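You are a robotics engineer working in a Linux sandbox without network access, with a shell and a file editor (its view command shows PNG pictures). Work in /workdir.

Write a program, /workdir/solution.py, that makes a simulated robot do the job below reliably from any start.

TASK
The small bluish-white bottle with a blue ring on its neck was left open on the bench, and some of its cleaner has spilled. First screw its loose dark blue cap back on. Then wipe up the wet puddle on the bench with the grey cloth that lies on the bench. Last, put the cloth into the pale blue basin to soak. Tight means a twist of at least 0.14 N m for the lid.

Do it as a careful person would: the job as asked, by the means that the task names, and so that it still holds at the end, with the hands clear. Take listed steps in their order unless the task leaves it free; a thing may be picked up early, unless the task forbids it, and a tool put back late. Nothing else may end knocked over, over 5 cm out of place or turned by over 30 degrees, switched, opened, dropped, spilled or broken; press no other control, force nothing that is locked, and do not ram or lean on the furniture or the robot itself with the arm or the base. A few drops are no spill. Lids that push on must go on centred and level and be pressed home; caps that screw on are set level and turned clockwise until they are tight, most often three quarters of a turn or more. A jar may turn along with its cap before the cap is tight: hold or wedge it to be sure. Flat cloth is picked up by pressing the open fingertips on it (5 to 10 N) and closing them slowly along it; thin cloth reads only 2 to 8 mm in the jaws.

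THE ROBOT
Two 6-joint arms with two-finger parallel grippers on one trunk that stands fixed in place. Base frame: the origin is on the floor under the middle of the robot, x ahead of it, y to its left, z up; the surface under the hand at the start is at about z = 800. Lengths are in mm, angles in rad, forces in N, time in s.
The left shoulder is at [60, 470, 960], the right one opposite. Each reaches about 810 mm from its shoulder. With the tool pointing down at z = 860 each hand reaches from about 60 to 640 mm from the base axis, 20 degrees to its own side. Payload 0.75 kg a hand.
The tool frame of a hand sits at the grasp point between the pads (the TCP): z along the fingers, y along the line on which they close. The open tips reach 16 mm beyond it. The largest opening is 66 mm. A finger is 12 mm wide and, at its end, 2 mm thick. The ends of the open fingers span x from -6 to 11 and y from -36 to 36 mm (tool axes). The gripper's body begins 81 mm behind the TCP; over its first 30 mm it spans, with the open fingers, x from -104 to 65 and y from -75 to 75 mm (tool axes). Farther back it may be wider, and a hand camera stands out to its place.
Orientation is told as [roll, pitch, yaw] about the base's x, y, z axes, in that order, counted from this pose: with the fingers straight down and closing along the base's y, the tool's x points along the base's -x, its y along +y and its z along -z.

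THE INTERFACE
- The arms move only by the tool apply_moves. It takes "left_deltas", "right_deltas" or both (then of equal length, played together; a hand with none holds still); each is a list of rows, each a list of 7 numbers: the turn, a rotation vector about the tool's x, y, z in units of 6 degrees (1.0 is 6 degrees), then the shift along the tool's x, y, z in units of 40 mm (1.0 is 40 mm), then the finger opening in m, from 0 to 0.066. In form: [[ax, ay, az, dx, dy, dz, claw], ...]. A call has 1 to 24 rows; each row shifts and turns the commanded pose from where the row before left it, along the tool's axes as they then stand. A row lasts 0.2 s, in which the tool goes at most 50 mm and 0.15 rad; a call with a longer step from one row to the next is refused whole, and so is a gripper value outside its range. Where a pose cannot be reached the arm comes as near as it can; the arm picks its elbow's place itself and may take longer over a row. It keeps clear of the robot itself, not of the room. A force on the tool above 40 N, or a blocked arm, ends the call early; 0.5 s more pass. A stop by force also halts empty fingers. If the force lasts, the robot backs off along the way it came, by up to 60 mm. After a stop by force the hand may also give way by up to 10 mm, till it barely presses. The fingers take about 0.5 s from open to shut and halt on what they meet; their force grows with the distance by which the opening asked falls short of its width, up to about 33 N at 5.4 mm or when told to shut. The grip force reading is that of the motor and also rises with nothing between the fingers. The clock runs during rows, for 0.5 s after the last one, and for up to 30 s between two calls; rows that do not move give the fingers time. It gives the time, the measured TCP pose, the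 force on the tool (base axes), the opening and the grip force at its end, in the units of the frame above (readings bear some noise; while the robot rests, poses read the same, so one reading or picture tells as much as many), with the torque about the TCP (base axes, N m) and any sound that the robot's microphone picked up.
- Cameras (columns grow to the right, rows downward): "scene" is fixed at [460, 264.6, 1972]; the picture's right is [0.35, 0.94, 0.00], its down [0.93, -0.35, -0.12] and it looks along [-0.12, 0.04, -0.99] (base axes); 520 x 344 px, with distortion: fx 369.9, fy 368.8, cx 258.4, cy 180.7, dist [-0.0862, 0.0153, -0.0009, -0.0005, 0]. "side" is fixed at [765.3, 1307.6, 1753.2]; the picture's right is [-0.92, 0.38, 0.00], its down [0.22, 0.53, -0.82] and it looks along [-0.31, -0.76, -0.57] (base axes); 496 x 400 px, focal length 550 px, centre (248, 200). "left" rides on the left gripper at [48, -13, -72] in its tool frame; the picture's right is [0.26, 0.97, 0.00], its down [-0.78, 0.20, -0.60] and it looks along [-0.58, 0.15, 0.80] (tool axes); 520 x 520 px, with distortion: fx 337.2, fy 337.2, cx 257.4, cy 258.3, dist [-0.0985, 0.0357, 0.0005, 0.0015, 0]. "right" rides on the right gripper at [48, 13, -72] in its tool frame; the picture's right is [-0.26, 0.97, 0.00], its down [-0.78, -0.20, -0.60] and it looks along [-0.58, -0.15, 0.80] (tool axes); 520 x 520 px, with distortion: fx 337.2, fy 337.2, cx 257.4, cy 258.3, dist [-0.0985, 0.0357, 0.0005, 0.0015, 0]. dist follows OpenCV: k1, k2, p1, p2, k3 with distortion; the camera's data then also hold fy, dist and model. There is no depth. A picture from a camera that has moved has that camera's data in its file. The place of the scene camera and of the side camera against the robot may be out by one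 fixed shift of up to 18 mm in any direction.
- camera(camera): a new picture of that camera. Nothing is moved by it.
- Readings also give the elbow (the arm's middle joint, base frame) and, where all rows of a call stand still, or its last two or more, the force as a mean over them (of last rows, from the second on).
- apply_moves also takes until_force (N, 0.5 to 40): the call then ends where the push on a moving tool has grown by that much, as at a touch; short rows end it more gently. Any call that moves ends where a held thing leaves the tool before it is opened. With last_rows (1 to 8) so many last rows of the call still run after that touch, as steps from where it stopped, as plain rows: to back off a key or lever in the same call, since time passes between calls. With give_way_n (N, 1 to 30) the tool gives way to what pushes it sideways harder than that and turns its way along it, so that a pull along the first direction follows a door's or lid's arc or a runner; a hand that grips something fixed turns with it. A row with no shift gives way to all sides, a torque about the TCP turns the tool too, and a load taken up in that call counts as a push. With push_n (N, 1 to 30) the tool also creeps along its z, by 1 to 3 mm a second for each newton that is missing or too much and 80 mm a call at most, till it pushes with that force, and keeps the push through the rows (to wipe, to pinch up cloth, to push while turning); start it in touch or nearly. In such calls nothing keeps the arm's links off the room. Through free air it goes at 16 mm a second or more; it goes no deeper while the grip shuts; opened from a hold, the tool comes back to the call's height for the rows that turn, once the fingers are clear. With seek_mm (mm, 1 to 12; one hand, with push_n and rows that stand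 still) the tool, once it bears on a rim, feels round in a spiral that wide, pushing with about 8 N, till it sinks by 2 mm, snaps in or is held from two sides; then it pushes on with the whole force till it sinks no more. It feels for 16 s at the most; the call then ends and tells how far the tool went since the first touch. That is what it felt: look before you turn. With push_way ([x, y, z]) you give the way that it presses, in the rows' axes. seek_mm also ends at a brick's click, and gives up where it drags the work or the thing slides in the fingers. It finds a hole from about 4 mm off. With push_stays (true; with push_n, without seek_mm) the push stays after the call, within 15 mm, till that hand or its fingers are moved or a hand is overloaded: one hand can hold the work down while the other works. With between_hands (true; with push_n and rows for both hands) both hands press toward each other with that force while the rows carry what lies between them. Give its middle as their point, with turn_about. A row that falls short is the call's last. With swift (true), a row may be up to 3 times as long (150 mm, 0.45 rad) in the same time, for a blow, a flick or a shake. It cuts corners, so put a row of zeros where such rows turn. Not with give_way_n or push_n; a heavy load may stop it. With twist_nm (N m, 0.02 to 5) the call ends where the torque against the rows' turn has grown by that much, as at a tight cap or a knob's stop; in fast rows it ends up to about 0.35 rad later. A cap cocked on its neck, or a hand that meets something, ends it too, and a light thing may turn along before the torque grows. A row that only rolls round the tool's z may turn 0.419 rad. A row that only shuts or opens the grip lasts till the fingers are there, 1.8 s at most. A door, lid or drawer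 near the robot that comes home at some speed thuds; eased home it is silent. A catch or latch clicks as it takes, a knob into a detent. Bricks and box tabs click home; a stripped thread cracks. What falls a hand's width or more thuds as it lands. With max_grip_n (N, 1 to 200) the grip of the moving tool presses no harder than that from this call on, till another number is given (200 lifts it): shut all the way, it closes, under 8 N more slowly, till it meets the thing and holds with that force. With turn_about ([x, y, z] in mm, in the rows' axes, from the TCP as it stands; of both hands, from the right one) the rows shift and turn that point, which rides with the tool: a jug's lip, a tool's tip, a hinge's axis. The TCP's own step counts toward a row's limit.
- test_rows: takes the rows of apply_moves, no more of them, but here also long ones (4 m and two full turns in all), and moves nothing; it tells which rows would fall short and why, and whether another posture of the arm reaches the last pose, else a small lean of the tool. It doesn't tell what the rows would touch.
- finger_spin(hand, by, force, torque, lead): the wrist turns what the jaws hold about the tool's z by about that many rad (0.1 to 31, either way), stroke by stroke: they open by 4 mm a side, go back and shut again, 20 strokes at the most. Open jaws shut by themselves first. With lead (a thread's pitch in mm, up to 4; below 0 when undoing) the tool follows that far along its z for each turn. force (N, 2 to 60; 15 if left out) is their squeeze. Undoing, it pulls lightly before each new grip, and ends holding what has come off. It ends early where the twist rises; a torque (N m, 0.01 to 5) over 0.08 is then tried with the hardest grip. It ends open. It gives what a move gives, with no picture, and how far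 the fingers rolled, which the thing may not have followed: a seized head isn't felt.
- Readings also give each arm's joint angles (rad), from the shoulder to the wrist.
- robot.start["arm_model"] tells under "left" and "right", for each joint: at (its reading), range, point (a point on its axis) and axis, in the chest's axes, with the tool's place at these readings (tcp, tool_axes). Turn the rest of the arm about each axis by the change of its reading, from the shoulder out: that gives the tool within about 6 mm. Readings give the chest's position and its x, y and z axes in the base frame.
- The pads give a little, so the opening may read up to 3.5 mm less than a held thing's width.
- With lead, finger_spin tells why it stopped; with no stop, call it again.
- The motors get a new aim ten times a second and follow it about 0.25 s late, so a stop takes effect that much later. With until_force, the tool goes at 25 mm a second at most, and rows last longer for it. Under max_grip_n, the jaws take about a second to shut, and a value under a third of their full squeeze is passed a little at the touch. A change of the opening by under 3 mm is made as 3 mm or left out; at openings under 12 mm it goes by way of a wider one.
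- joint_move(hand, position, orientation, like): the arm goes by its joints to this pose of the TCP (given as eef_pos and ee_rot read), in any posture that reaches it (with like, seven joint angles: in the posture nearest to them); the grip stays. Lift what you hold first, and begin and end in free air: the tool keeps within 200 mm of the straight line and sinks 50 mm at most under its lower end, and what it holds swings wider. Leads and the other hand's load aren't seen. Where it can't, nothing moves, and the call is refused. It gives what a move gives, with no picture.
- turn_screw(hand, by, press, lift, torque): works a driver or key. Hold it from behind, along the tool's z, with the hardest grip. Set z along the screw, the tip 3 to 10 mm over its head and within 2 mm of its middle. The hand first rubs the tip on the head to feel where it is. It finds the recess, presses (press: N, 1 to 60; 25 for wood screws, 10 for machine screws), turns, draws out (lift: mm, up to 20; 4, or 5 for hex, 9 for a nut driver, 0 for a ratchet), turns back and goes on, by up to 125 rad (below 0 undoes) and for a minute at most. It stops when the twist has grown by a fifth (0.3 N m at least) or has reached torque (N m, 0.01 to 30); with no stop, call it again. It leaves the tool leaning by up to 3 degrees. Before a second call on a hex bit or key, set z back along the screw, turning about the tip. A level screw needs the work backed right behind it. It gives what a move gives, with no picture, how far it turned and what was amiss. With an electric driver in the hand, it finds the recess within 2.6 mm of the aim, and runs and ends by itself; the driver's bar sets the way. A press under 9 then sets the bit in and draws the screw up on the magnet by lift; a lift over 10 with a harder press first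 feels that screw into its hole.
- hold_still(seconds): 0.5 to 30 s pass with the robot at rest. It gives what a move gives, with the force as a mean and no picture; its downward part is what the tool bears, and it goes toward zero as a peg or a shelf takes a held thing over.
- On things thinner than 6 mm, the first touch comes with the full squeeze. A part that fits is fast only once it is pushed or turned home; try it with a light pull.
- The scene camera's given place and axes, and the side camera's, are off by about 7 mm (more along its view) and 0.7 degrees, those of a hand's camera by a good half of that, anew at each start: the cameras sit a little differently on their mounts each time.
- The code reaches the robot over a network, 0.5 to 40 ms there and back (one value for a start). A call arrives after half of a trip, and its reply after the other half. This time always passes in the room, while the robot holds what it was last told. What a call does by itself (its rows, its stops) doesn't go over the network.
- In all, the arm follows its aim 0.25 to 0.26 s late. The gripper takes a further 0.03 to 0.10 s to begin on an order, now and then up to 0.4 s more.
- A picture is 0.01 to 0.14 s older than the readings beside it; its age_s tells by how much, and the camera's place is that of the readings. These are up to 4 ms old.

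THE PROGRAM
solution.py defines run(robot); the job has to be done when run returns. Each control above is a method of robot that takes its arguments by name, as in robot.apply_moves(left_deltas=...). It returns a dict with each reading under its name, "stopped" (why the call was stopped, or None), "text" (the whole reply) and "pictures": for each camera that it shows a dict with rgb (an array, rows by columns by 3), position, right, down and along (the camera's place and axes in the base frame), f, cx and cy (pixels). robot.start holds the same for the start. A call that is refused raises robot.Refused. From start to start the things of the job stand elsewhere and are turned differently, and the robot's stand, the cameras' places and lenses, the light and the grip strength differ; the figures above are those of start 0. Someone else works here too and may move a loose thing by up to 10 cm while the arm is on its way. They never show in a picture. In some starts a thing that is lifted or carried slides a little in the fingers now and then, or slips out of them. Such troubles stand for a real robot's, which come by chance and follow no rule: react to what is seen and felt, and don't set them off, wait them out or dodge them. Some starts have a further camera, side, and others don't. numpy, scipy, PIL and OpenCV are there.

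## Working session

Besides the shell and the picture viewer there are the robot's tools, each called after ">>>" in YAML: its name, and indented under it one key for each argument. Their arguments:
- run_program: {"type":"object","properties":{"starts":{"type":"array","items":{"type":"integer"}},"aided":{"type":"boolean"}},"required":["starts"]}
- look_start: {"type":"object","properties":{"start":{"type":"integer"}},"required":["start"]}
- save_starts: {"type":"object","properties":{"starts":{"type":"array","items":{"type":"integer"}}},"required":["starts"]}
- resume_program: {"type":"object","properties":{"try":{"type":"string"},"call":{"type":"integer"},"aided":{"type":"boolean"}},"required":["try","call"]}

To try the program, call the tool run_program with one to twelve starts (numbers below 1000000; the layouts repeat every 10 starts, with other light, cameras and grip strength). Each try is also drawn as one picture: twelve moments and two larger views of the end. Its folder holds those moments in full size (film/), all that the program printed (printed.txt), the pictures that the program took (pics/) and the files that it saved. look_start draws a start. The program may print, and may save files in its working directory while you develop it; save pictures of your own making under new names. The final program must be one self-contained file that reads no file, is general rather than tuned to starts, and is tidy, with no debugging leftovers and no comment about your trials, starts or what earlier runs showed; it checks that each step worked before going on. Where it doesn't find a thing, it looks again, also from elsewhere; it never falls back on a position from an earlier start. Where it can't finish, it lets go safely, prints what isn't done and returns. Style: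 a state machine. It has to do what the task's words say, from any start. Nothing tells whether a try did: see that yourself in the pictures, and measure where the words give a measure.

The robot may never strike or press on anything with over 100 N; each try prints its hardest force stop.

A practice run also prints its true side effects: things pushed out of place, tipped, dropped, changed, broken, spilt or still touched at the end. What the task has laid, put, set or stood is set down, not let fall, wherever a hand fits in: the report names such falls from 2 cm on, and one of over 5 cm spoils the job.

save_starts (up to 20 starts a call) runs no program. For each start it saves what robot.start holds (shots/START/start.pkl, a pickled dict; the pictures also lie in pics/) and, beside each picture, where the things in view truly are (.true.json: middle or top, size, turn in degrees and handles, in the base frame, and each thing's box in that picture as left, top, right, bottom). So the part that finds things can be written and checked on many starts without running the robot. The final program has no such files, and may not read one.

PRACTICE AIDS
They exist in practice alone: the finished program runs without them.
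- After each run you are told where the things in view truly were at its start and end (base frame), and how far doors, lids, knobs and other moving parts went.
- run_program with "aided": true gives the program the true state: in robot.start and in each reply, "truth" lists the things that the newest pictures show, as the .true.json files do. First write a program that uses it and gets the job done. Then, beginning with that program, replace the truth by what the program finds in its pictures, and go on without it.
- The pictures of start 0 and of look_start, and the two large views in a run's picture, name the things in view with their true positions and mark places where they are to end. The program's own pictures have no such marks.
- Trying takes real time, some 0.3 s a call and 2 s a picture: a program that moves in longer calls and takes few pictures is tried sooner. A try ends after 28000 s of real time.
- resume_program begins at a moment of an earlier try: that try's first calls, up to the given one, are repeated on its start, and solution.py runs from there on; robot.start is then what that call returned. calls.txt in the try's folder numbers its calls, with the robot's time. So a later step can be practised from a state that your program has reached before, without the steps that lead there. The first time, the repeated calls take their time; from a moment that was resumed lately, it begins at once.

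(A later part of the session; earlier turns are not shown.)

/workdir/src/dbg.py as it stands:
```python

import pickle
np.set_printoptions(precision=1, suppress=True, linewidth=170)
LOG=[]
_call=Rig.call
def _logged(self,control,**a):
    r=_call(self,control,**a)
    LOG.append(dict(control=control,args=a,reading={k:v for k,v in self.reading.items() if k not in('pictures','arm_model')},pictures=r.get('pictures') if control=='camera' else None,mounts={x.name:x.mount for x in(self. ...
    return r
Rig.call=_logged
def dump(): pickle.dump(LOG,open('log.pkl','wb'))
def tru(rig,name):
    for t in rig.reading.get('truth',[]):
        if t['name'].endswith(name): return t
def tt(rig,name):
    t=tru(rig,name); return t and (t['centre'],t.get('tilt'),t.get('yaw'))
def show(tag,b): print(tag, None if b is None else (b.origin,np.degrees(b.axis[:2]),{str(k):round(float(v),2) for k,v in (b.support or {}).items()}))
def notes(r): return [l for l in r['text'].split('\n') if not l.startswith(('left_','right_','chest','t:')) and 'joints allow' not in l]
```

View /workdir/runs/015_start0/film.png

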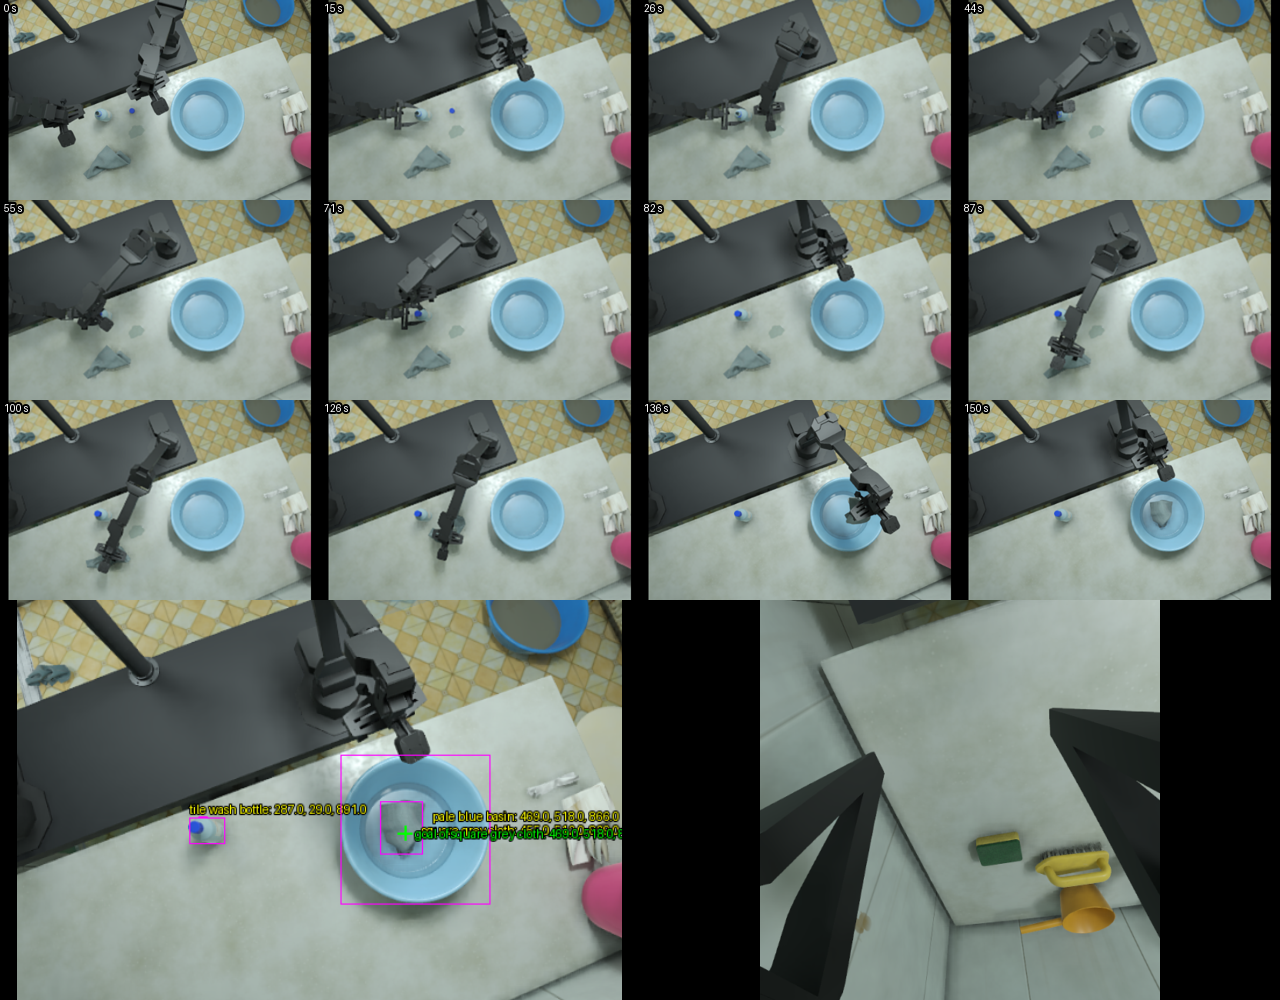

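```bash
cd /workdir && ls && wc -l src/*.py && cat mk.sh my/full.py && cat src/a_geom.py src/b_view.py
```

```text
__pycache__
mk.sh
my
pics
runs
shots
solution.py
src
start0
   95 src/a_geom.py
  266 src/b_view.py
  158 src/b_wide.py
  201 src/c_arm.py
  532 src/d_job.py
   18 src/dbg.py
 1270 total
cd /workdir; cat src/[a-z]_*.py src/dbg.py $1 > solution.py; python3 -m py_compile solution.py
def _wrap():
    import functools
    def short(t,n):
        x=tru(t.rig,n)
        return None if not x else (x['centre'],x.get('tilt'),x.get('yaw'))
    for name in 'prepare survey recover hold_bottle pick_cap seat_cap tighten release_bottle pick_cloth fetch_cloth wipe inspect soak slide_bottle lay_down right_cap'.split():
        if not hasattr(Job,name): continue
        def mk(f,name):
            @functools.wraps(f)
            def g(self,*a,**k):
                print(f'== {name} t={self.rig.reading["t"]} call={len(LOG)}',*[x for x in a if isinstance(x,np.ndarray)])
                try: return f(self,*a,**k)
                finally:
                    m=lambda x: None if x is None else (x if x.ndim==1 else x.mean(0))[:2]
                    if name in('survey','release_bottle'): print('  seen',*[(n,m(getattr(self,n))) for n in('bottle','cap','cloth','puddle','basin')],self.scene_errors)
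                    if name=='tighten': print('  turned',getattr(self,'turned',None))
                    if name=='inspect': x=getattr(self,'left_over',(None,0)); print('  left',x[1],m(x[0]),x[0] is not None and len(x[0])*6.25)
                    if name=='soak': print('  area',getattr(self,'area',None))
                    if 'truth' in self.rig.reading and name not in('prepare','survey'): print('  true',short(self,'bottle'),short(self,'lid'),short(self,'cloth'))
            return g
        setattr(Job,name,mk(getattr(Job,name),name))
    G=globals()
    for name in('find_cap','find_bottle'):
        def mk(f,name):
            def g(*a,**k):
                r=f(*a,**k); show(f'  [{len(LOG)}] {name}',r); return r
            return g
        G[name]=mk(G[name],name)
    tw=Job.twist; last=[0]
    def twist(self):
        r=tw(self)
        if last[0]!=len(LOG): print(f'  [{len(LOG)}] twist {r:.3f} j6 {self.left.joints[6]:.2f} z {self.left.tcp[2]}',(self.rig.reading['stopped'] or '')[:60])
        last[0]=len(LOG); return r
    Job.twist=twist
    sh=Job.see_held_cap
    def see(self,view):
        sh(self,view); print('     in hand',self.cap_in_hand.origin,np.degrees(self.cap_in_hand.axis[:2]),self.left.opening)
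    Job.see_held_cap=see
    cc=Job.check_cloth
    def check(self,hand):
        print(f'  [{len(LOG)}] cloth',hand.tcp,hand.opening); return cc(self,hand)
    Job.check_cloth=check
    call=Rig.call
    def c(self,control,**a):
        r=call(self,control,**a)
        n=[x for x in notes(r) if x!='taken' and 'changed by as much' not in x]
        if n: print(f'  [{len(LOG)}] {control}:',[x[:200] for x in n])
        return r
    Rig.call=c
_wrap()
def run(robot):
    try: Job(robot).run()
    finally: dump()
"""Cap the bottle, wipe up the puddle with the cloth, and put the cloth in the basin.

The right hand steadies the bottle; the left hand works the cap and the cloth.
The fixed cameras give rough places. Every grip is aimed with the hand's own
camera, which sees things relative to the fingers, so errors in the arm's
readings cancel. Lengths are in mm, angles in rad.
"""
from collections import Counter

import cv2
import numpy as np
from scipy import ndimage
from scipy.spatial.transform import Rotation

UP = np.array([0.0, 0.0, 1.0])
FINGERS_DOWN = np.diag([-1.0, 1.0, -1.0])
OPEN = 66.0
BENCH = 800.0
HAND_LENGTH, LINK_LENGTH = 200.0, 303.0  # wrist to TCP; upper arm and forearm
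REACH = 592.0  # shoulder to wrist, with the elbow still a little bent

# Shapes as (radius, height) profiles: the cap's from its middle, the bottle's from its blue ring.
CAP_RADIUS, CAP_HEIGHT = 14.0, 28.0
CAP = ((0, -13.9), (13.9, -13.9), (13.9, 13), (13.1, 13.9), (0, 13.9))
FOOT, MOUTH, BODY_RADIUS, MOUTH_RADIUS, RING_RADIUS = -153.1, 28.7, 30.0, 9.7, 12.5
BODY = ((0, FOOT), (27.8, FOOT), (30, -147.7), (30, -34.7), (28.6, -27.9), (14.5, -5))
NECK = ((11, 5), (11, MOUTH), (0, MOUTH))
BASIN_RADIUS, BASIN_HEIGHT = 185.0, 131.0


class Trouble(Exception):
    """A step did not work out."""


# ---------------------------------------------------------------- geometry

def unit(v):
    v = np.asarray(v, float)
    return v / max(np.linalg.norm(v), 1e-9)


def length(v):
    return float(np.linalg.norm(v))


def turn(vector):
    return cv2.Rodrigues(np.asarray(vector, float))[0]


def turn_vector(matrix):
    return Rotation.from_matrix(matrix).as_rotvec()


def angle_between(a, b):
    return float(np.arccos(np.clip(unit(a) @ unit(b), -1, 1)))


def swing(a, b):
    """The least rotation that takes direction a to direction b."""
    return turn(unit(np.cross(a, b)) * angle_between(a, b))


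def orthonormal(matrix):
    u, _, v = np.linalg.svd(np.asarray(matrix, float))
    return u @ v


def heading(angle):
    return np.array([np.cos(angle), np.sin(angle), 0.0])


def bearing(v):
    return float(np.arctan2(v[1], v[0]))


def level(v):
    return np.array([v[0], v[1], 0.0])


def at_height(point, z):
    return np.array([point[0], point[1], z], float)


def tool_axes(along, camera_side):
    """Tool axes with the fingers pointing `along` and the hand camera towards `camera_side`."""
    z = unit(along)
    y = unit(np.cross(z, camera_side))
    return np.column_stack([np.cross(y, z), y, z])


def leaning_axes(yaw, lean):
    """Tool axes that lean from straight down towards `yaw`, with the fingers closing on a level line."""
    return tool_axes(heading(yaw) * np.sin(lean) - UP * np.cos(lean), -heading(yaw) * np.cos(lean) - UP * np.sin(lean))


# ---------------------------------------------------------------- pictures

class View:
    """A picture together with the pose and the lens of its camera."""

    def __init__(self, picture):
        self.axes = orthonormal([picture["right"], picture["down"], picture["along"]])
        self.eye = np.array(picture["position"], float)
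        self.lens = np.array([[picture["f"], 0, picture["cx"]],
                              [0, picture.get("fy", picture["f"]), picture["cy"]], [0, 0, 1]], float)
        self.dist = np.array(picture.get("dist", np.zeros(5)), float)
        self.rgb = np.asarray(picture["rgb"], np.float32)
        smooth = cv2.GaussianBlur(self.rgb, (0, 0), 0.8)
        smooth *= 170 / np.percentile(smooth[..., 1], 80)
        r, g, b = smooth.transpose(2, 0, 1)
        self.grey = (r + g + b) / 3
        self.blue = (b - np.maximum(r, g)) / (b + 25)
        self.band = cv2.GaussianBlur(np.clip(self.blue - 0.17, 0, 0.3), (0, 0), 1.5)
        self.black = ((smooth.max(2) < 58) & (self.blue < 0.2)).astype(np.float32)
        self.covered = np.zeros_like(self.grey)
        self.channels = [self.grey, 2.5 * (b - r), 2.5 * (b - g)]
        self.size = np.array(self.grey.shape[::-1])

    def pixels(self, points):
        local = (np.atleast_2d(points) - self.eye) @ self.axes.T
        x, y = (local[:, :2] / np.maximum(local[:, 2:], 1)).T
        k1, k2, p1, p2, k3 = self.dist
        rr = np.minimum(x * x + y * y, 1.6)
        gain = 1 + rr * (k1 + rr * (k2 + rr * k3))
        bent = np.column_stack([x * gain + 2 * p1 * x * y + p2 * (rr + 2 * x * x),
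                                y * gain + 2 * p2 * x * y + p1 * (rr + 2 * y * y)])
        return bent * np.diag(self.lens)[:2] + self.lens[:2, 2]

    def rays(self, pixels):
        flat = cv2.undistortPoints(np.array(pixels, float).reshape(-1, 1, 2), self.lens, self.dist)
        rays = np.column_stack([flat.reshape(-1, 2), np.ones(len(flat))]) @ self.axes
        return rays / np.linalg.norm(rays, axis=1, keepdims=True)

    def cover(self, points):
        """Leaves out the part of the picture that lies behind a convex thing."""
        hull = cv2.convexHull(self.pixels(points).round().astype(np.int32))
        cv2.fillConvexPoly(self.covered, hull, 1)
        cv2.polylines(self.covered, [hull], True, 1, 9)
        self.blue[self.covered > 0] = 0

    def inside(self, pixels, margin=3):
        return ((pixels >= margin) & (pixels < self.size - 1 - margin)).all(-1)


def sample(image, pixels):
    return ndimage.map_coordinates(image, [pixels[..., 1], pixels[..., 0]], order=1, mode="nearest")


def find_edges(view, pixels, kind, reach):
    """Searches across a projected curve; gives the points found, their normals and their weights."""
    tangent = np.gradient(pixels, axis=0)
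    tangent /= np.linalg.norm(tangent, axis=1, keepdims=True) + 1e-9
    normal = tangent[:, ::-1] * [1, -1]
    steps = np.arange(-reach - 1.5, reach + 1.51, 0.5)
    across = pixels[:, None] + steps[:, None] * normal[:, None]

    def profile(image):
        return sum(sample(image, across + k * tangent[:, None]) for k in (-1.5, 0, 1.5)) / 3

    def slope(image):
        values = profile(image)
        return values[:, 2:] - values[:, :-2]

    if kind == "ring":
        strength = 250 * profile(view.band)[:, 1:-1]
    elif kind == "finger":
        strength = np.abs(slope(view.grey))
    else:
        strength = np.sqrt(sum(slope(channel) ** 2 for channel in view.channels))
    steps = steps[1:-1]
    peaks = strength[:, 1:-1] >= np.maximum(strength[:, :-2], strength[:, 2:])
    best = 1 + np.argmax(peaks * np.sqrt(strength[:, 1:-1]) * np.exp(-0.5 * (steps[1:-1] / reach) ** 2), 1)
    a, b, c = (strength[np.arange(len(best)), best + k] for k in (-1, 0, 1))
    offset = steps[best] + 0.25 * np.clip((a - c) / np.minimum(a - 2 * b + c, -1e-9), -1, 1)
    found = pixels + offset[:, None] * normal
    visible = view.inside(pixels) & (sample(view.covered, pixels) + sample(view.covered, found) == 0)
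    if kind == "body":
        for side in (-3, 3):
            visible &= sample(view.black, found + side * normal) < 0.5
    weight = visible * (b >= np.maximum(a, c)) * np.clip(b / 7, 0, 1)
    return found, normal, weight, visible


def fit_outline(view, curves, project, guess, spread, reaches):
    """Adjusts the numbers in `guess` until a model's curves lie on the picture's edges.

    `curves(x)` gives the model's (points, kind) pairs, `project(x, points)` their pixels, and `spread`
    says how far each number may be off. Returns the numbers and, for each kind of curve, the share of
    its visible points that lie on an edge.
    """
    guess, spread = np.asarray(guess, float), np.asarray(spread, float)
    x = guess.copy()
    for reach in reaches:
        model = [(points, kind) for points, kind in curves(x) if len(points) > 1]
        points = np.vstack([points for points, _ in model])
        found, normal, weight, visible = map(np.concatenate, zip(
            *(find_edges(view, project(x, curve), kind, reach) for curve, kind in model)))
        for _ in range(3):
            now = project(x, points)
            miss = ((found - now) * normal).sum(1)
            gain = np.column_stack([((project(x + 1e-3 * step, points) - now) * normal).sum(1) * 1e3
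                                    for step in np.diag(spread)])
            trust = weight / (1 + (3 * miss / reach) ** 2)
            x += spread * np.linalg.solve(gain.T @ (gain * trust[:, None]) + 2 * np.eye(len(x)),
                                          gain.T @ (trust * miss) - 2 * (x - guess) / spread)
    kinds = np.concatenate([[kind] * len(curve) for curve, kind in model])
    miss = ((found - project(x, points)) * normal).sum(1)
    good = np.minimum(2 * weight, 1) * np.exp(-(miss / 1.5) ** 2)
    groups = {kind: kinds == kind for _, kind in model} | {"all": np.ones(len(kinds), bool)}
    return x, {kind: good[group].sum() / max(visible[group].sum(), 0.4 * group.sum()) for kind, group in groups.items()}


class Round:
    """Where a round thing is: its origin and its axis, and how well its outline fitted."""

    def __init__(self, origin, axis, support=None):
        self.origin, self.axis, self.support = np.asarray(origin, float), unit(axis), support

    def at(self, height):
        return self.origin + height * self.axis

    def rims(self, radius, *heights):
        """Points on circles round the axis."""
        frame = tool_axes(self.axis, np.eye(3)[np.argmin(np.abs(self.axis))])
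        circle = radius * np.array([heading(angle) for angle in np.linspace(0, 2 * np.pi, 24)]) @ frame.T
        return np.vstack([self.at(height) + circle for height in heights])

    def frame(self, eye):
        """Axes with z along the thing and x towards the eye."""
        return tool_axes(self.axis, eye - self.origin)


def revolve(eye, radius, height, angle):
    """Points of a round thing in its own frame, with angles counted from the side that faces the eye."""
    radius, height, angle = np.broadcast_arrays(radius, height, angle + bearing(eye))
    return np.column_stack([radius * np.cos(angle), radius * np.sin(angle), height])


def silhouette(eye, profile, spacing, widest=np.pi):
    """The two halves of the outline of a convex profile of (radius, height) pairs, given bottom first."""
    knots = []
    for (r0, z0), (r1, z1) in zip(profile, profile[1:]):
        cos = (r0 + (r1 - r0) * (eye[2] - z0) / max(z1 - z0, 1e-6)) / max(length(eye[:2]), 1e-3)
        angle = np.arccos(np.clip(cos, -1, 1))
        knots += [(r0, z0, angle), (r1, z1, angle)]
    knots = np.array(knots)
    step = np.diff(knots, axis=0)
    run = np.r_[0, np.cumsum(np.hypot(np.hypot(step[:, 0], step[:, 1]), knots[1:, 0] * step[:, 2]))]
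    radius, height, angle = (np.interp(np.arange(0, run[-1], spacing), run, column) for column in knots.T)
    keep = (angle > 1e-3) & (angle < widest - 1e-3)
    return [revolve(eye, radius[keep], height[keep], side * angle[keep]) for side in (1, -1)]


def fit_round(view, guess, curves, shift, tip, reaches):
    """Fits a round thing's place and lean; `curves(eye)` gives its model in its own frame."""
    frame = guess.frame(view.eye)

    def pose(x):
        return guess.origin + x[:3], frame @ turn([x[3], x[4], 0])

    def project(x, points):
        origin, axes = pose(x)
        return view.pixels(origin + points @ axes.T)

    def model(x):
        origin, axes = pose(x)
        return curves((view.eye - origin) @ axes)

    x, support = fit_outline(view, model, project, np.zeros(5), [shift] * 3 + [tip] * 2, reaches)
    origin, axes = pose(x)
    return Round(origin, axes[:, 2], support)


def blue_blobs(view, threshold, least):
    """The pixels of each patch of strong blue."""
    labels, count = ndimage.label(view.blue > threshold, np.ones((3, 3)))
    blobs = [np.argwhere(labels[box] == i + 1)[:, ::-1] + [box[1].start, box[0].start]
             for i, box in enumerate(ndimage.find_objects(labels))]
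    return [blob for blob in blobs if len(blob) >= least]


def bottle_curves(eye):
    shown = 1.5 if eye[2] > 0 else 1.1
    curves = [(revolve(eye, RING_RADIUS, 0, np.linspace(-shown, shown, 30)), "ring")]
    curves += [(half, "body") for half in silhouette(eye, BODY, 3.0, 2.3) + silhouette(eye, NECK, 2.0)]
    if eye[2] > MOUTH + 0.3 * length(eye[:2]):
        curves += [(revolve(eye, MOUTH_RADIUS, MOUTH, np.linspace(-3.1, 3.1, 40)), "mouth")]
    return curves


def best_fit(view, guess, curves, ranges, tip):
    """The best of several fits that begin at other ranges and leans than the guess."""
    frame = guess.frame(view.eye)
    leans = [0 * UP] + [sign * 0.05 * frame[:, i] for i in (0, 1) for sign in (1, -1)]
    fits = [fit_round(view, Round(view.eye + scale * (guess.origin - view.eye), guess.axis + lean),
                      curves, 10.0, tip, (6, 4, 3, 2, 2)) for scale in ranges for lean in leans]
    return max(fits, key=lambda fit: fit.support["all"])


def find_bottle(view, expected, within):
    """The bottle whose ring shows in a hand picture near the expected one, or None."""
    found = []
    for blob in blue_blobs(view, 0.22, 40):
        rays = view.rays(blob[:: max(1, len(blob) // 150)])
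        middle = unit(rays.mean(0))
        width = np.ptp(rays @ unit(np.cross(middle, expected.axis)))
        guess = Round(view.eye + middle * (2 * RING_RADIUS + 2) / max(width, 1e-3), expected.axis)
        guess.origin -= 0.6 * RING_RADIUS * guess.frame(view.eye)[:, 0]
        if length(guess.origin - expected.origin) < within + 40 and abs(guess.origin[2] - expected.origin[2]) < 50:
            bottle = best_fit(view, guess, bottle_curves, (0.87, 0.94, 1.0, 1.05), 0.08)
            if (bottle.support["ring"] > 0.5 and bottle.support["body"] > 0.55
                    and length(bottle.origin - expected.origin) < within):
                found.append(bottle)
    return max(found, key=lambda bottle: bottle.support["all"], default=None)


def cap_curves(eye):
    return [(half, "body") for half in silhouette(eye, CAP, 1.2)]


def find_cap(view, expected, within):
    """The cap that shows in a hand picture nearest to the expected one, or None."""
    found = []
    for blob in blue_blobs(view, 0.18, 250):
        middle = unit(view.rays(blob[:: len(blob) // 150]).mean(0))
        lean = angle_between(middle, expected.axis)
        face = np.pi * CAP_RADIUS ** 2 * abs(np.cos(lean)) + 2 * CAP_RADIUS * CAP_HEIGHT * np.sin(lean)
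        solid_angle = len(blob) * (middle @ view.axes[2]) ** 3 / view.lens[0, 0] ** 2
        guess = Round(view.eye + middle * (np.sqrt(face / solid_angle) + 4), expected.axis)
        if length(guess.origin - expected.origin) < within + 30 and np.median(sample(view.blue, blob)) > 0.3:
            cap = best_fit(view, guess, cap_curves, (0.95, 1.02), 0.08)
            if cap.support["all"] > 0.6 and length(cap.origin - expected.origin) < within:
                found.append(cap)
    return min(found, key=lambda cap: length(cap.origin - expected.origin), default=None)


# The edges of a fingertip that stand out in the hand camera: tool axes, y from the pad's face.
FINGER_EDGES = (((-0.7, -0.1, 14.1), (-8.9, 2.0, -9.9), 25),
                ((7.1, -0.1, 15.6), (1.6, -0.2, 15.5), 8),
                ((9.7, 2.7, 13.4), (16.5, 12.8, -16.3), 20))


def fit_mount(view, opening):
    """Corrects a view that is given in tool axes by the look of the fingers; tells if that worked."""
    eye, axes = view.eye, view.axes
    edges = [((np.linspace(a, b, count) + [0, opening / 2, 0]) * [1, side, 1], "finger")
             for side in (-1, 1) for a, b, count in FINGER_EDGES]

    def project(x, points):
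        return view.pixels(eye + (points - eye - x[:3]) @ turn(x[3:]).T)

    contrast = np.hypot(*np.gradient(cv2.GaussianBlur(view.grey, (0, 0), 2.5)))
    shifts = np.mgrid[-10:11, -10:11, -5:6:5].reshape(3, -1).T @ axes
    points = (np.vstack([edge for edge, _ in edges]) - shifts[:, None]).reshape(-1, 3)
    scores = sample(np.sqrt(contrast), view.pixels(points)).reshape(len(shifts), -1).sum(1)
    x, support = fit_outline(view, lambda x: edges, project, np.r_[shifts[np.argmax(scores)], 0, 0, 0],
                             [5, 5, 5, 0.008, 0.008, 0.008], (8, 5, 3, 2, 2))
    view.eye, view.axes = eye + x[:3], axes @ turn(x[3:])
    return support["finger"] > 0.75
```

```bash
cd /workdir && cat src/b_wide.py src/c_arm.py
```

```text
# ---------------------------------------------------------------- overview of the bench

CELL = 2.5
GRID = np.stack(np.broadcast_arrays(np.arange(200, 760, CELL)[:, None], np.arange(-400, 800, CELL), BENCH), -1)


def blur(image, mm):
    return cv2.GaussianBlur(image.astype(np.float32), (0, 0), mm / CELL)


def ring_mean(image, inner, outer):
    """The mean of a map between two distances from each cell."""
    distance = CELL * np.hypot(*np.mgrid[-20:21, -20:21])
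    kernel = ((distance >= inner) & (distance <= outer)).astype(np.float32)
    return cv2.filter2D(image.astype(np.float32), -1, kernel / kernel.sum())


def depth(mask):
    """How far each cell of a map lies inside a mask."""
    return CELL * cv2.distanceTransform(mask.astype(np.uint8), cv2.DIST_L2, 5)


def grow(mask, mm):
    return depth(~mask) <= mm


def patches(mask, neck, least, most=np.inf):
    """The parts of a mask, cut apart where narrower than `neck`, whose areas lie between two bounds."""
    labels, _ = ndimage.label(depth(mask) > neck / 2)
    areas = np.bincount(labels.ravel()) * CELL ** 2
    return [ndimage.binary_fill_holes(grow(labels == i, neck / 2))
            for i, area in enumerate(areas) if i and least <= area <= most]


def edge_step(image, patch, usable):
    """By how much a map is higher just inside a patch than just outside; 0 if its edge is mostly hidden."""
    inner, outer = (depth(patch) > 3) & (depth(patch) < 9), grow(patch, 9) & ~grow(patch, 3)
    if usable[outer].mean() < 0.6:
        return 0.0
    return float(np.median(image[inner]) - np.median(image[outer & usable]))


def ramp(values, low, high):
    return np.clip((values - low) / (high - low), 0, 1)


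class Overview:
    """A picture redrawn as a map of the bench.

    Colours are logarithms, counted from those of the bare bench: `light` is the brightness,
    `green` and `blue` are these channels over the red one.
    """

    def __init__(self, view):
        self.view = view
        ahead = (GRID - view.eye) @ view.axes[2] > 0.6 * np.linalg.norm(GRID - view.eye, axis=2)
        self.seen = ahead & view.inside(view.pixels(GRID.reshape(-1, 3))).reshape(ahead.shape)
        r, g, b = np.log(cv2.GaussianBlur(view.rgb, (0, 0), 0.8) + 3).transpose(2, 0, 1)
        self.tones = np.dstack([g, g - r, b - r])
        shown = self.layer(self.tones)[self.seen]
        if len(shown):
            bench = (shown[:, 0] > np.percentile(shown[:, 0], 90) - 0.6) & (np.abs(shown[:, 2]) < 0.22)
            self.tones -= np.median(shown[bench] if bench.any() else shown, 0)
        self.light, self.green, self.blue = self.layer(self.tones).transpose(2, 0, 1)
        self.usable = self.seen & (self.light > -0.9)

    def layer(self, image, height=0):
        """What an image of the picture's size shows on a level plane over the bench."""
        pixels = self.view.pixels(GRID.reshape(-1, 3) + height * UP).reshape(*GRID.shape[:2], 2)
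        return cv2.remap(image, pixels.astype(np.float32), None, cv2.INTER_LINEAR)

    def lift(self, points, height):
        """Where things truly are that show at these points of the map but stand higher."""
        eye = self.view.eye
        return eye + (points - eye) * (1 - height / (eye[2] - BENCH))

    def hide(self, points):
        """Leaves out the part of the map that lies behind a convex thing."""
        mask = np.zeros(self.tones.shape[:2], np.uint8)
        cv2.fillConvexPoly(mask, cv2.convexHull(self.view.pixels(points).round().astype(np.int32)), 1)
        self.usable &= self.layer(mask) == 0

    def basin(self):
        """The middle of the basin's foot, from the part of its rim that shows."""
        found = patches(self.seen & (self.blue > 0.23) & (self.green > 0.1) & (self.light > -0.45), 10, 25000)
        if not found:
            return None
        basin = max(found, key=np.sum)
        clear = depth(np.pad(self.seen & (self.light > -0.7), 1))[1:-1, 1:-1] > 10
        rim = self.lift(GRID[basin & (depth(basin) <= CELL) & clear], BASIN_HEIGHT)
        if len(rim) < 80:
            return None
        middles = self.lift(GRID[basin].mean(0), BASIN_HEIGHT) + np.mgrid[-120:121:4, -120:121:4, 0:1].reshape(3, -1).T
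        misses = np.linalg.norm(middles[:, None] - rim[::3], axis=2) - BASIN_RADIUS + 4
        votes = np.exp(-(misses / 7) ** 2).mean(1)
        self.score = votes.max()
        return at_height(middles[np.argmax(votes)], BENCH) if votes.max() > 0.3 else None

    def bottle(self, capped):
        """The middle of the bottle's foot: a pale blue column under a blue ring and a dark mouth or the cap."""
        light, green, blue = self.tones.transpose(2, 0, 1)
        deep = ramp(blue - green, 0.25, 0.45)
        pale = ramp(blue, 0.04, 0.13) * (light > -0.8) * (1 - deep)
        column = np.array([self.layer(pale, height) for height in (10, 50, 90, 125)])
        body = ring_mean(column.mean(0), 12, BODY_RADIUS - 3) - ring_mean(column.min(0), BODY_RADIUS + 5, BODY_RADIUS + 15)
        ring = ring_mean(self.layer(ramp(blue - green, 0.06, 0.2), -FOOT), 8, RING_RADIUS + 3)
        top = ring_mean(self.layer(deep if capped else ramp(-light, 0.2, 0.7) * (1 - deep), MOUTH - FOOT), 0, 8)
        score = self.usable * np.maximum(body, 0) * np.sqrt((0.05 + ring) * (0.05 + top))
        self.score = score.max(); self.map=score
        return GRID.reshape(-1, 3)[np.argmax(score)] if score.max() > 0.25 else None

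    def cap(self):
        """The middle of the cap: a small, deep blue spot on the bench."""
        deep = self.blue - self.green
        spots = [spot for spot in patches(self.seen & (deep > 0.25), 8, 150, 2000)
                 if deep[spot].max() > 0.42 and self.usable[grow(spot, 10) & ~grow(spot, 4)].mean() > 0.4]
        if not spots:
            return None
        return self.lift(GRID[max(spots, key=lambda spot: deep[spot].sum())].mean(0), CAP_HEIGHT / 2)

    def cloth(self):
        """The points of the bench well within the cloth: a large, bluish grey patch with a sharp edge."""
        blue, green = blur(self.blue, 3), blur(self.green, 3)
        grey = self.usable & (blue + green > 0.135) & (blue < 0.3) & (green < blue + 0.02) & (self.light < 0.05)
        found = [patch for patch in patches(depth(grow(depth(grey) > 3, 11)) > 8, 20, 2000, 60000)
                 if edge_step(self.blue, patch, self.usable) > 0.06 and np.median(self.light[patch]) < -0.1]
        if not found:
            return None
        cloth = max(found, key=np.sum)
        self.usable &= ~grow(cloth, 8)
        return self.lift(GRID[depth(cloth) >= min(20, 0.7 * depth(cloth).max())], 15)

    def wetness(self):
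        """How much greener each bare cell is than the bench around it (liquid: 0.04), and which cells are bare."""
        bare = depth(self.usable & (np.abs(blur(self.blue, 2)) < 0.11) & (self.green < 0.13) & (self.light > -0.6)) > 4
        green = blur(self.green * bare, 3) / (blur(bare, 3) + 1e-3)
        dry = bare
        for _ in range(3):
            ground = blur(green * dry, 35) / (blur(dry, 35) + 1e-4)
            dry = bare & (green < ground + 0.012)
        return (green - ground) * bare, bare

    def puddle(self, least=800, within=True):
        """The wet points of the bench (a greener, darker patch with a sharp edge all round), and how clear they are."""
        wetness, bare = self.wetness()
        found = [(min(edge_step(wetness, patch, bare) / 0.04, -edge_step(self.light, patch, bare) / 0.12), patch)
                 for threshold in (0.015, 0.022, 0.03) for patch in patches(within & (wetness > threshold), 8, least, 15000)]
        self.cands=[(round(float(score),2),GRID[patch].mean(0)[:2].round()) for score,patch in found]
        score, patch = max(found, key=lambda pair: pair[0], default=(0, None))
        return (GRID[patch], score) if score > 0.4 else (None, 0)

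    def cloth_in(self, basin):
        """The area of grey that lies in the basin."""
        light, _, blue = self.layer(self.tones, 25).transpose(2, 0, 1)
        inside = np.linalg.norm(GRID - basin, axis=2) < BASIN_RADIUS - 40
        return (depth(inside & (blue < 0.28) & (light < -0.05) & (light > -0.8)) > 5).sum() * CELL ** 2


# ---------------------------------------------------------------- arms

def clearance(balls, drums, other_balls=()):
    """The least gap between balls (x, y, z, radius) and upright drums (x, y, radius, bottom, top) or other balls."""
    gaps = [np.full(balls.shape[:-1], 1000.0)]
    for x, y, radius, bottom, top in drums:
        beside = np.hypot(balls[..., 0] - x, balls[..., 1] - y) - radius
        over = np.maximum(bottom - balls[..., 2], balls[..., 2] - top)
        gaps.append(np.hypot(np.maximum(beside, 0), np.maximum(over, 0))
                    + np.minimum(np.maximum(beside, over), 0) - balls[..., 3])
    gaps += [np.linalg.norm(balls[..., :3] - other[:3], axis=-1) - other[3] - balls[..., 3] for other in other_balls]
    return np.min(gaps, axis=(0, -1))


class Arm:
    """One arm: its kinematics, its moves and its camera."""

    def __init__(self, rig, name):
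        self.rig, self.name = rig, name
        start = rig.robot.start
        model = start["arm_model"][name]
        chest = np.array(start["chest position"], float)
        self.zero, self.limits = np.array(model["at"]), np.array(model["range"])
        self.pivots, self.joint_axes = np.array(model["point"]) + chest, np.array(model["axis"])
        self.zero_tcp, self.zero_axes = np.array(model["tcp"]) + chest, orthonormal(model["tool_axes"]).T
        self.shoulder = self.pivots[1]
        self.side = 1 if name == "left" else -1
        self.claw = OPEN
        self.mount = None
        self.holds = None
        self.up = UP

    def read(self, what):
        return np.array(self.rig.reading[f"{self.name}_{what}"], float)

    @property
    def tcp(self):
        return self.read("eef_pos")

    @property
    def axes(self):
        return Rotation.from_euler("xyz", self.read("ee_rot")).as_matrix() @ FINGERS_DOWN

    @property
    def joints(self):
        return self.read("joint angles")

    @property
    def opening(self):
        return float(self.read("opening"))

    def outward(self, point):
        """The level direction from the shoulder to a point."""
        return unit(level(point - self.shoulder))

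    def span(self, point):
        return length(level(point - self.shoulder))

    def reaches(self, tcp, axes, reach=REACH):
        return length(tcp - HAND_LENGTH * axes[:, 2] - self.shoulder) <= reach

    def leaning(self, tcp, least=0.0):
        """The axes nearest to fingers-down with which a point is in easy reach."""
        for lean in np.arange(least, 1.3, 0.05):
            axes = leaning_axes(bearing(self.outward(tcp)), lean)
            if self.reaches(tcp, axes, REACH - 15):
                break
        return axes

    def balls(self, tcp, axes, opening):
        """Balls (x, y, z, radius) that enclose the hand and the forearm at a pose."""
        balls = [(3, side * (opening / 2 + radius - 3), z, radius)
                 for side in (-1, 1) for z, radius in ((8, 8), (-15, 13), (-45, 17), (-70, 20))]
        balls += [(0, y, -96, 22) for y in (-56, -28, 0, 28, 56)]
        balls += [(48, -13 * self.side, -72, 18), (-45, 0, -120, 22), (-85, 0, -118, 30), (0, 0, -145, 38)]
        balls = np.array(balls, float)
        balls[:, :3] = tcp + balls[:, :3] @ axes.T
        wrist = tcp - HAND_LENGTH * axes[:, 2]
        chord = wrist - self.shoulder
        rise = np.sqrt(max(LINK_LENGTH ** 2 - chord @ chord / 4, 0))
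        elbow = wrist - chord / 2 + rise * tool_axes(chord, UP)[:, 0]
        return np.vstack([balls, np.column_stack([np.linspace(wrist, elbow, 7), np.full(7, 36)])])

    def forward(self, joints):
        """The TCP, the tool's axes, the joints' places and the joints' axes at these angles."""
        rotation, shift, pivots, axes = np.eye(3), np.zeros(3), [], []
        for pivot, axis, angle in zip(self.pivots, self.joint_axes, joints - self.zero):
            pivots.append(rotation @ pivot + shift)
            axes.append(rotation @ axis)
            rotation = rotation @ turn(axis * angle)
            shift = pivots[-1] - rotation @ pivot
        return rotation @ self.zero_tcp + shift, rotation @ self.zero_axes, np.array(pivots), np.array(axes)

    def solve(self, tcp, axes, joints):
        """The joint angles for a pose, beginning from `joints`, and how far they miss it."""
        joints = np.array(joints, float)
        for _ in range(40):
            now, now_axes, pivots, joint_axes = self.forward(joints)
            error = np.r_[tcp - now, 200 * cv2.Rodrigues(axes @ now_axes.T)[0].ravel()]
            if length(error) < 0.2:
                break
            jacobian = np.hstack([np.cross(joint_axes, now - pivots), 200 * joint_axes]).T
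            step = jacobian.T @ np.linalg.solve(jacobian @ jacobian.T + 25 * np.eye(6), error)
            joints = np.clip(joints + step * min(1, 0.4 / np.abs(step).max()),
                             self.limits[:, 0] + 0.03, self.limits[:, 1] - 0.03)
        return joints, length(error)

    def path(self, tcp, axes, pace):
        """Poses on a straight way to the goal; the wrist rolls whichever way its range allows."""
        start, start_axes = self.tcp, self.axes
        lean = turn_vector(swing(start_axes[:, 2], axes[:, 2]))
        roll = turn_vector(start_axes.T @ turn(-lean) @ axes)[2]
        options = []
        for roll in (roll, roll - 2 * np.pi * np.sign(roll)):
            count = int(max(length(tcp - start) / pace, np.hypot(length(lean), roll) / min(0.14, pace / 150))) + 1
            poses = [(start + (tcp - start) * t, turn(lean * t) @ start_axes @ turn(UP * roll * t))
                     for t in np.linspace(0, 1, count + 1)]
            joints = self.joints
            for pose in poses[1:]:
                joints, miss = self.solve(*pose, joints)
            options.append((miss, poses))
            if miss < 30:
                break
        return min(options, key=lambda option: option[0])[1]

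    def row(self, shift=(0, 0, 0), rotation=(0, 0, 0)):
        return [float(v) for v in (*np.divide(rotation, np.radians(6)), *np.divide(shift, 40), self.claw / 1000)]

    def rows(self, poses):
        return [self.row(a_axes.T @ (b - a), turn_vector(a_axes.T @ b_axes))
                for (a, a_axes), (b, b_axes) in zip(poses, poses[1:])]

    def play(self, rows, **options):
        """Plays rows; returns why they were stopped, or None."""
        for i in range(0, len(rows), 24):
            stopped = self.rig.call("apply_moves", **{f"{self.name}_deltas": rows[i:i + 24]}, **options)["stopped"]
            if stopped:
                return stopped
        return None

    def step(self, tcp, axes=None, pace=30, **options):
        """One straight move, counted from the measured pose."""
        axes = self.axes if axes is None else axes
        return self.play(self.rows(self.path(np.asarray(tcp, float), axes, pace)), **options)

    def move(self, tcp, axes=None, pace=30, near=8.0, near_z=None, tries=4):
        """Goes to a pose through free air, and makes up for what the joints' friction holds back."""
        axes = self.axes if axes is None else axes
        for _ in range(tries):
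            stopped = self.step(tcp, axes, pace)
            if stopped:
                raise Trouble(f"the {self.name} arm was stopped: {stopped}")
            error = tcp - self.tcp
            if length(level(error)) < near and abs(error[2]) < (near_z or near):
                return
        if length(error) > 25:
            raise Trouble(f"the {self.name} hand does not reach its goal")

    def change_posture(self, tcp, axes, like):
        joints, _ = self.solve(tcp, axes, like)
        self.rig.call("joint_move", hand=self.name, position=tcp.tolist(), like=joints.tolist(),
                      orientation=Rotation.from_matrix(axes @ FINGERS_DOWN).as_euler("xyz").tolist())

    def grip(self, opening, force=200, rows=3):
        self.claw = opening
        self.play([self.row()] * rows, max_grip_n=force)

    def picture(self):
        return self.rig.call("camera", camera=self.name)["pictures"][self.name]

    def calibrate(self):
        """Finds how the camera sits on the hand from a picture of the open fingers."""
        view = View(self.picture())
        view.eye, view.axes = self.axes.T @ (view.eye - self.tcp), view.axes @ self.axes
        if fit_mount(view, min(self.opening, OPEN)):
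            self.mount = view.eye, view.axes
        return self.mount is not None

    def look(self):
        """A new picture, placed by the arm's readings and the calibrated mount."""
        view = View(self.picture())
        view.eye, view.axes = self.tcp + self.axes @ self.mount[0], self.mount[1] @ self.axes.T
        return view


class Rig:
    """The robot and its newest readings."""

    def __init__(self, robot):
        self.robot, self.reading = robot, dict(robot.start)
        self.left, self.right = Arm(self, "left"), Arm(self, "right")

    def call(self, control, **arguments):
        try:
            reply = getattr(self.robot, control)(**arguments)
        except self.robot.Refused as refusal:
            raise Trouble(f"{control} was refused: {refusal}") from refusal
        self.reading.update(reply)
        return reply
```

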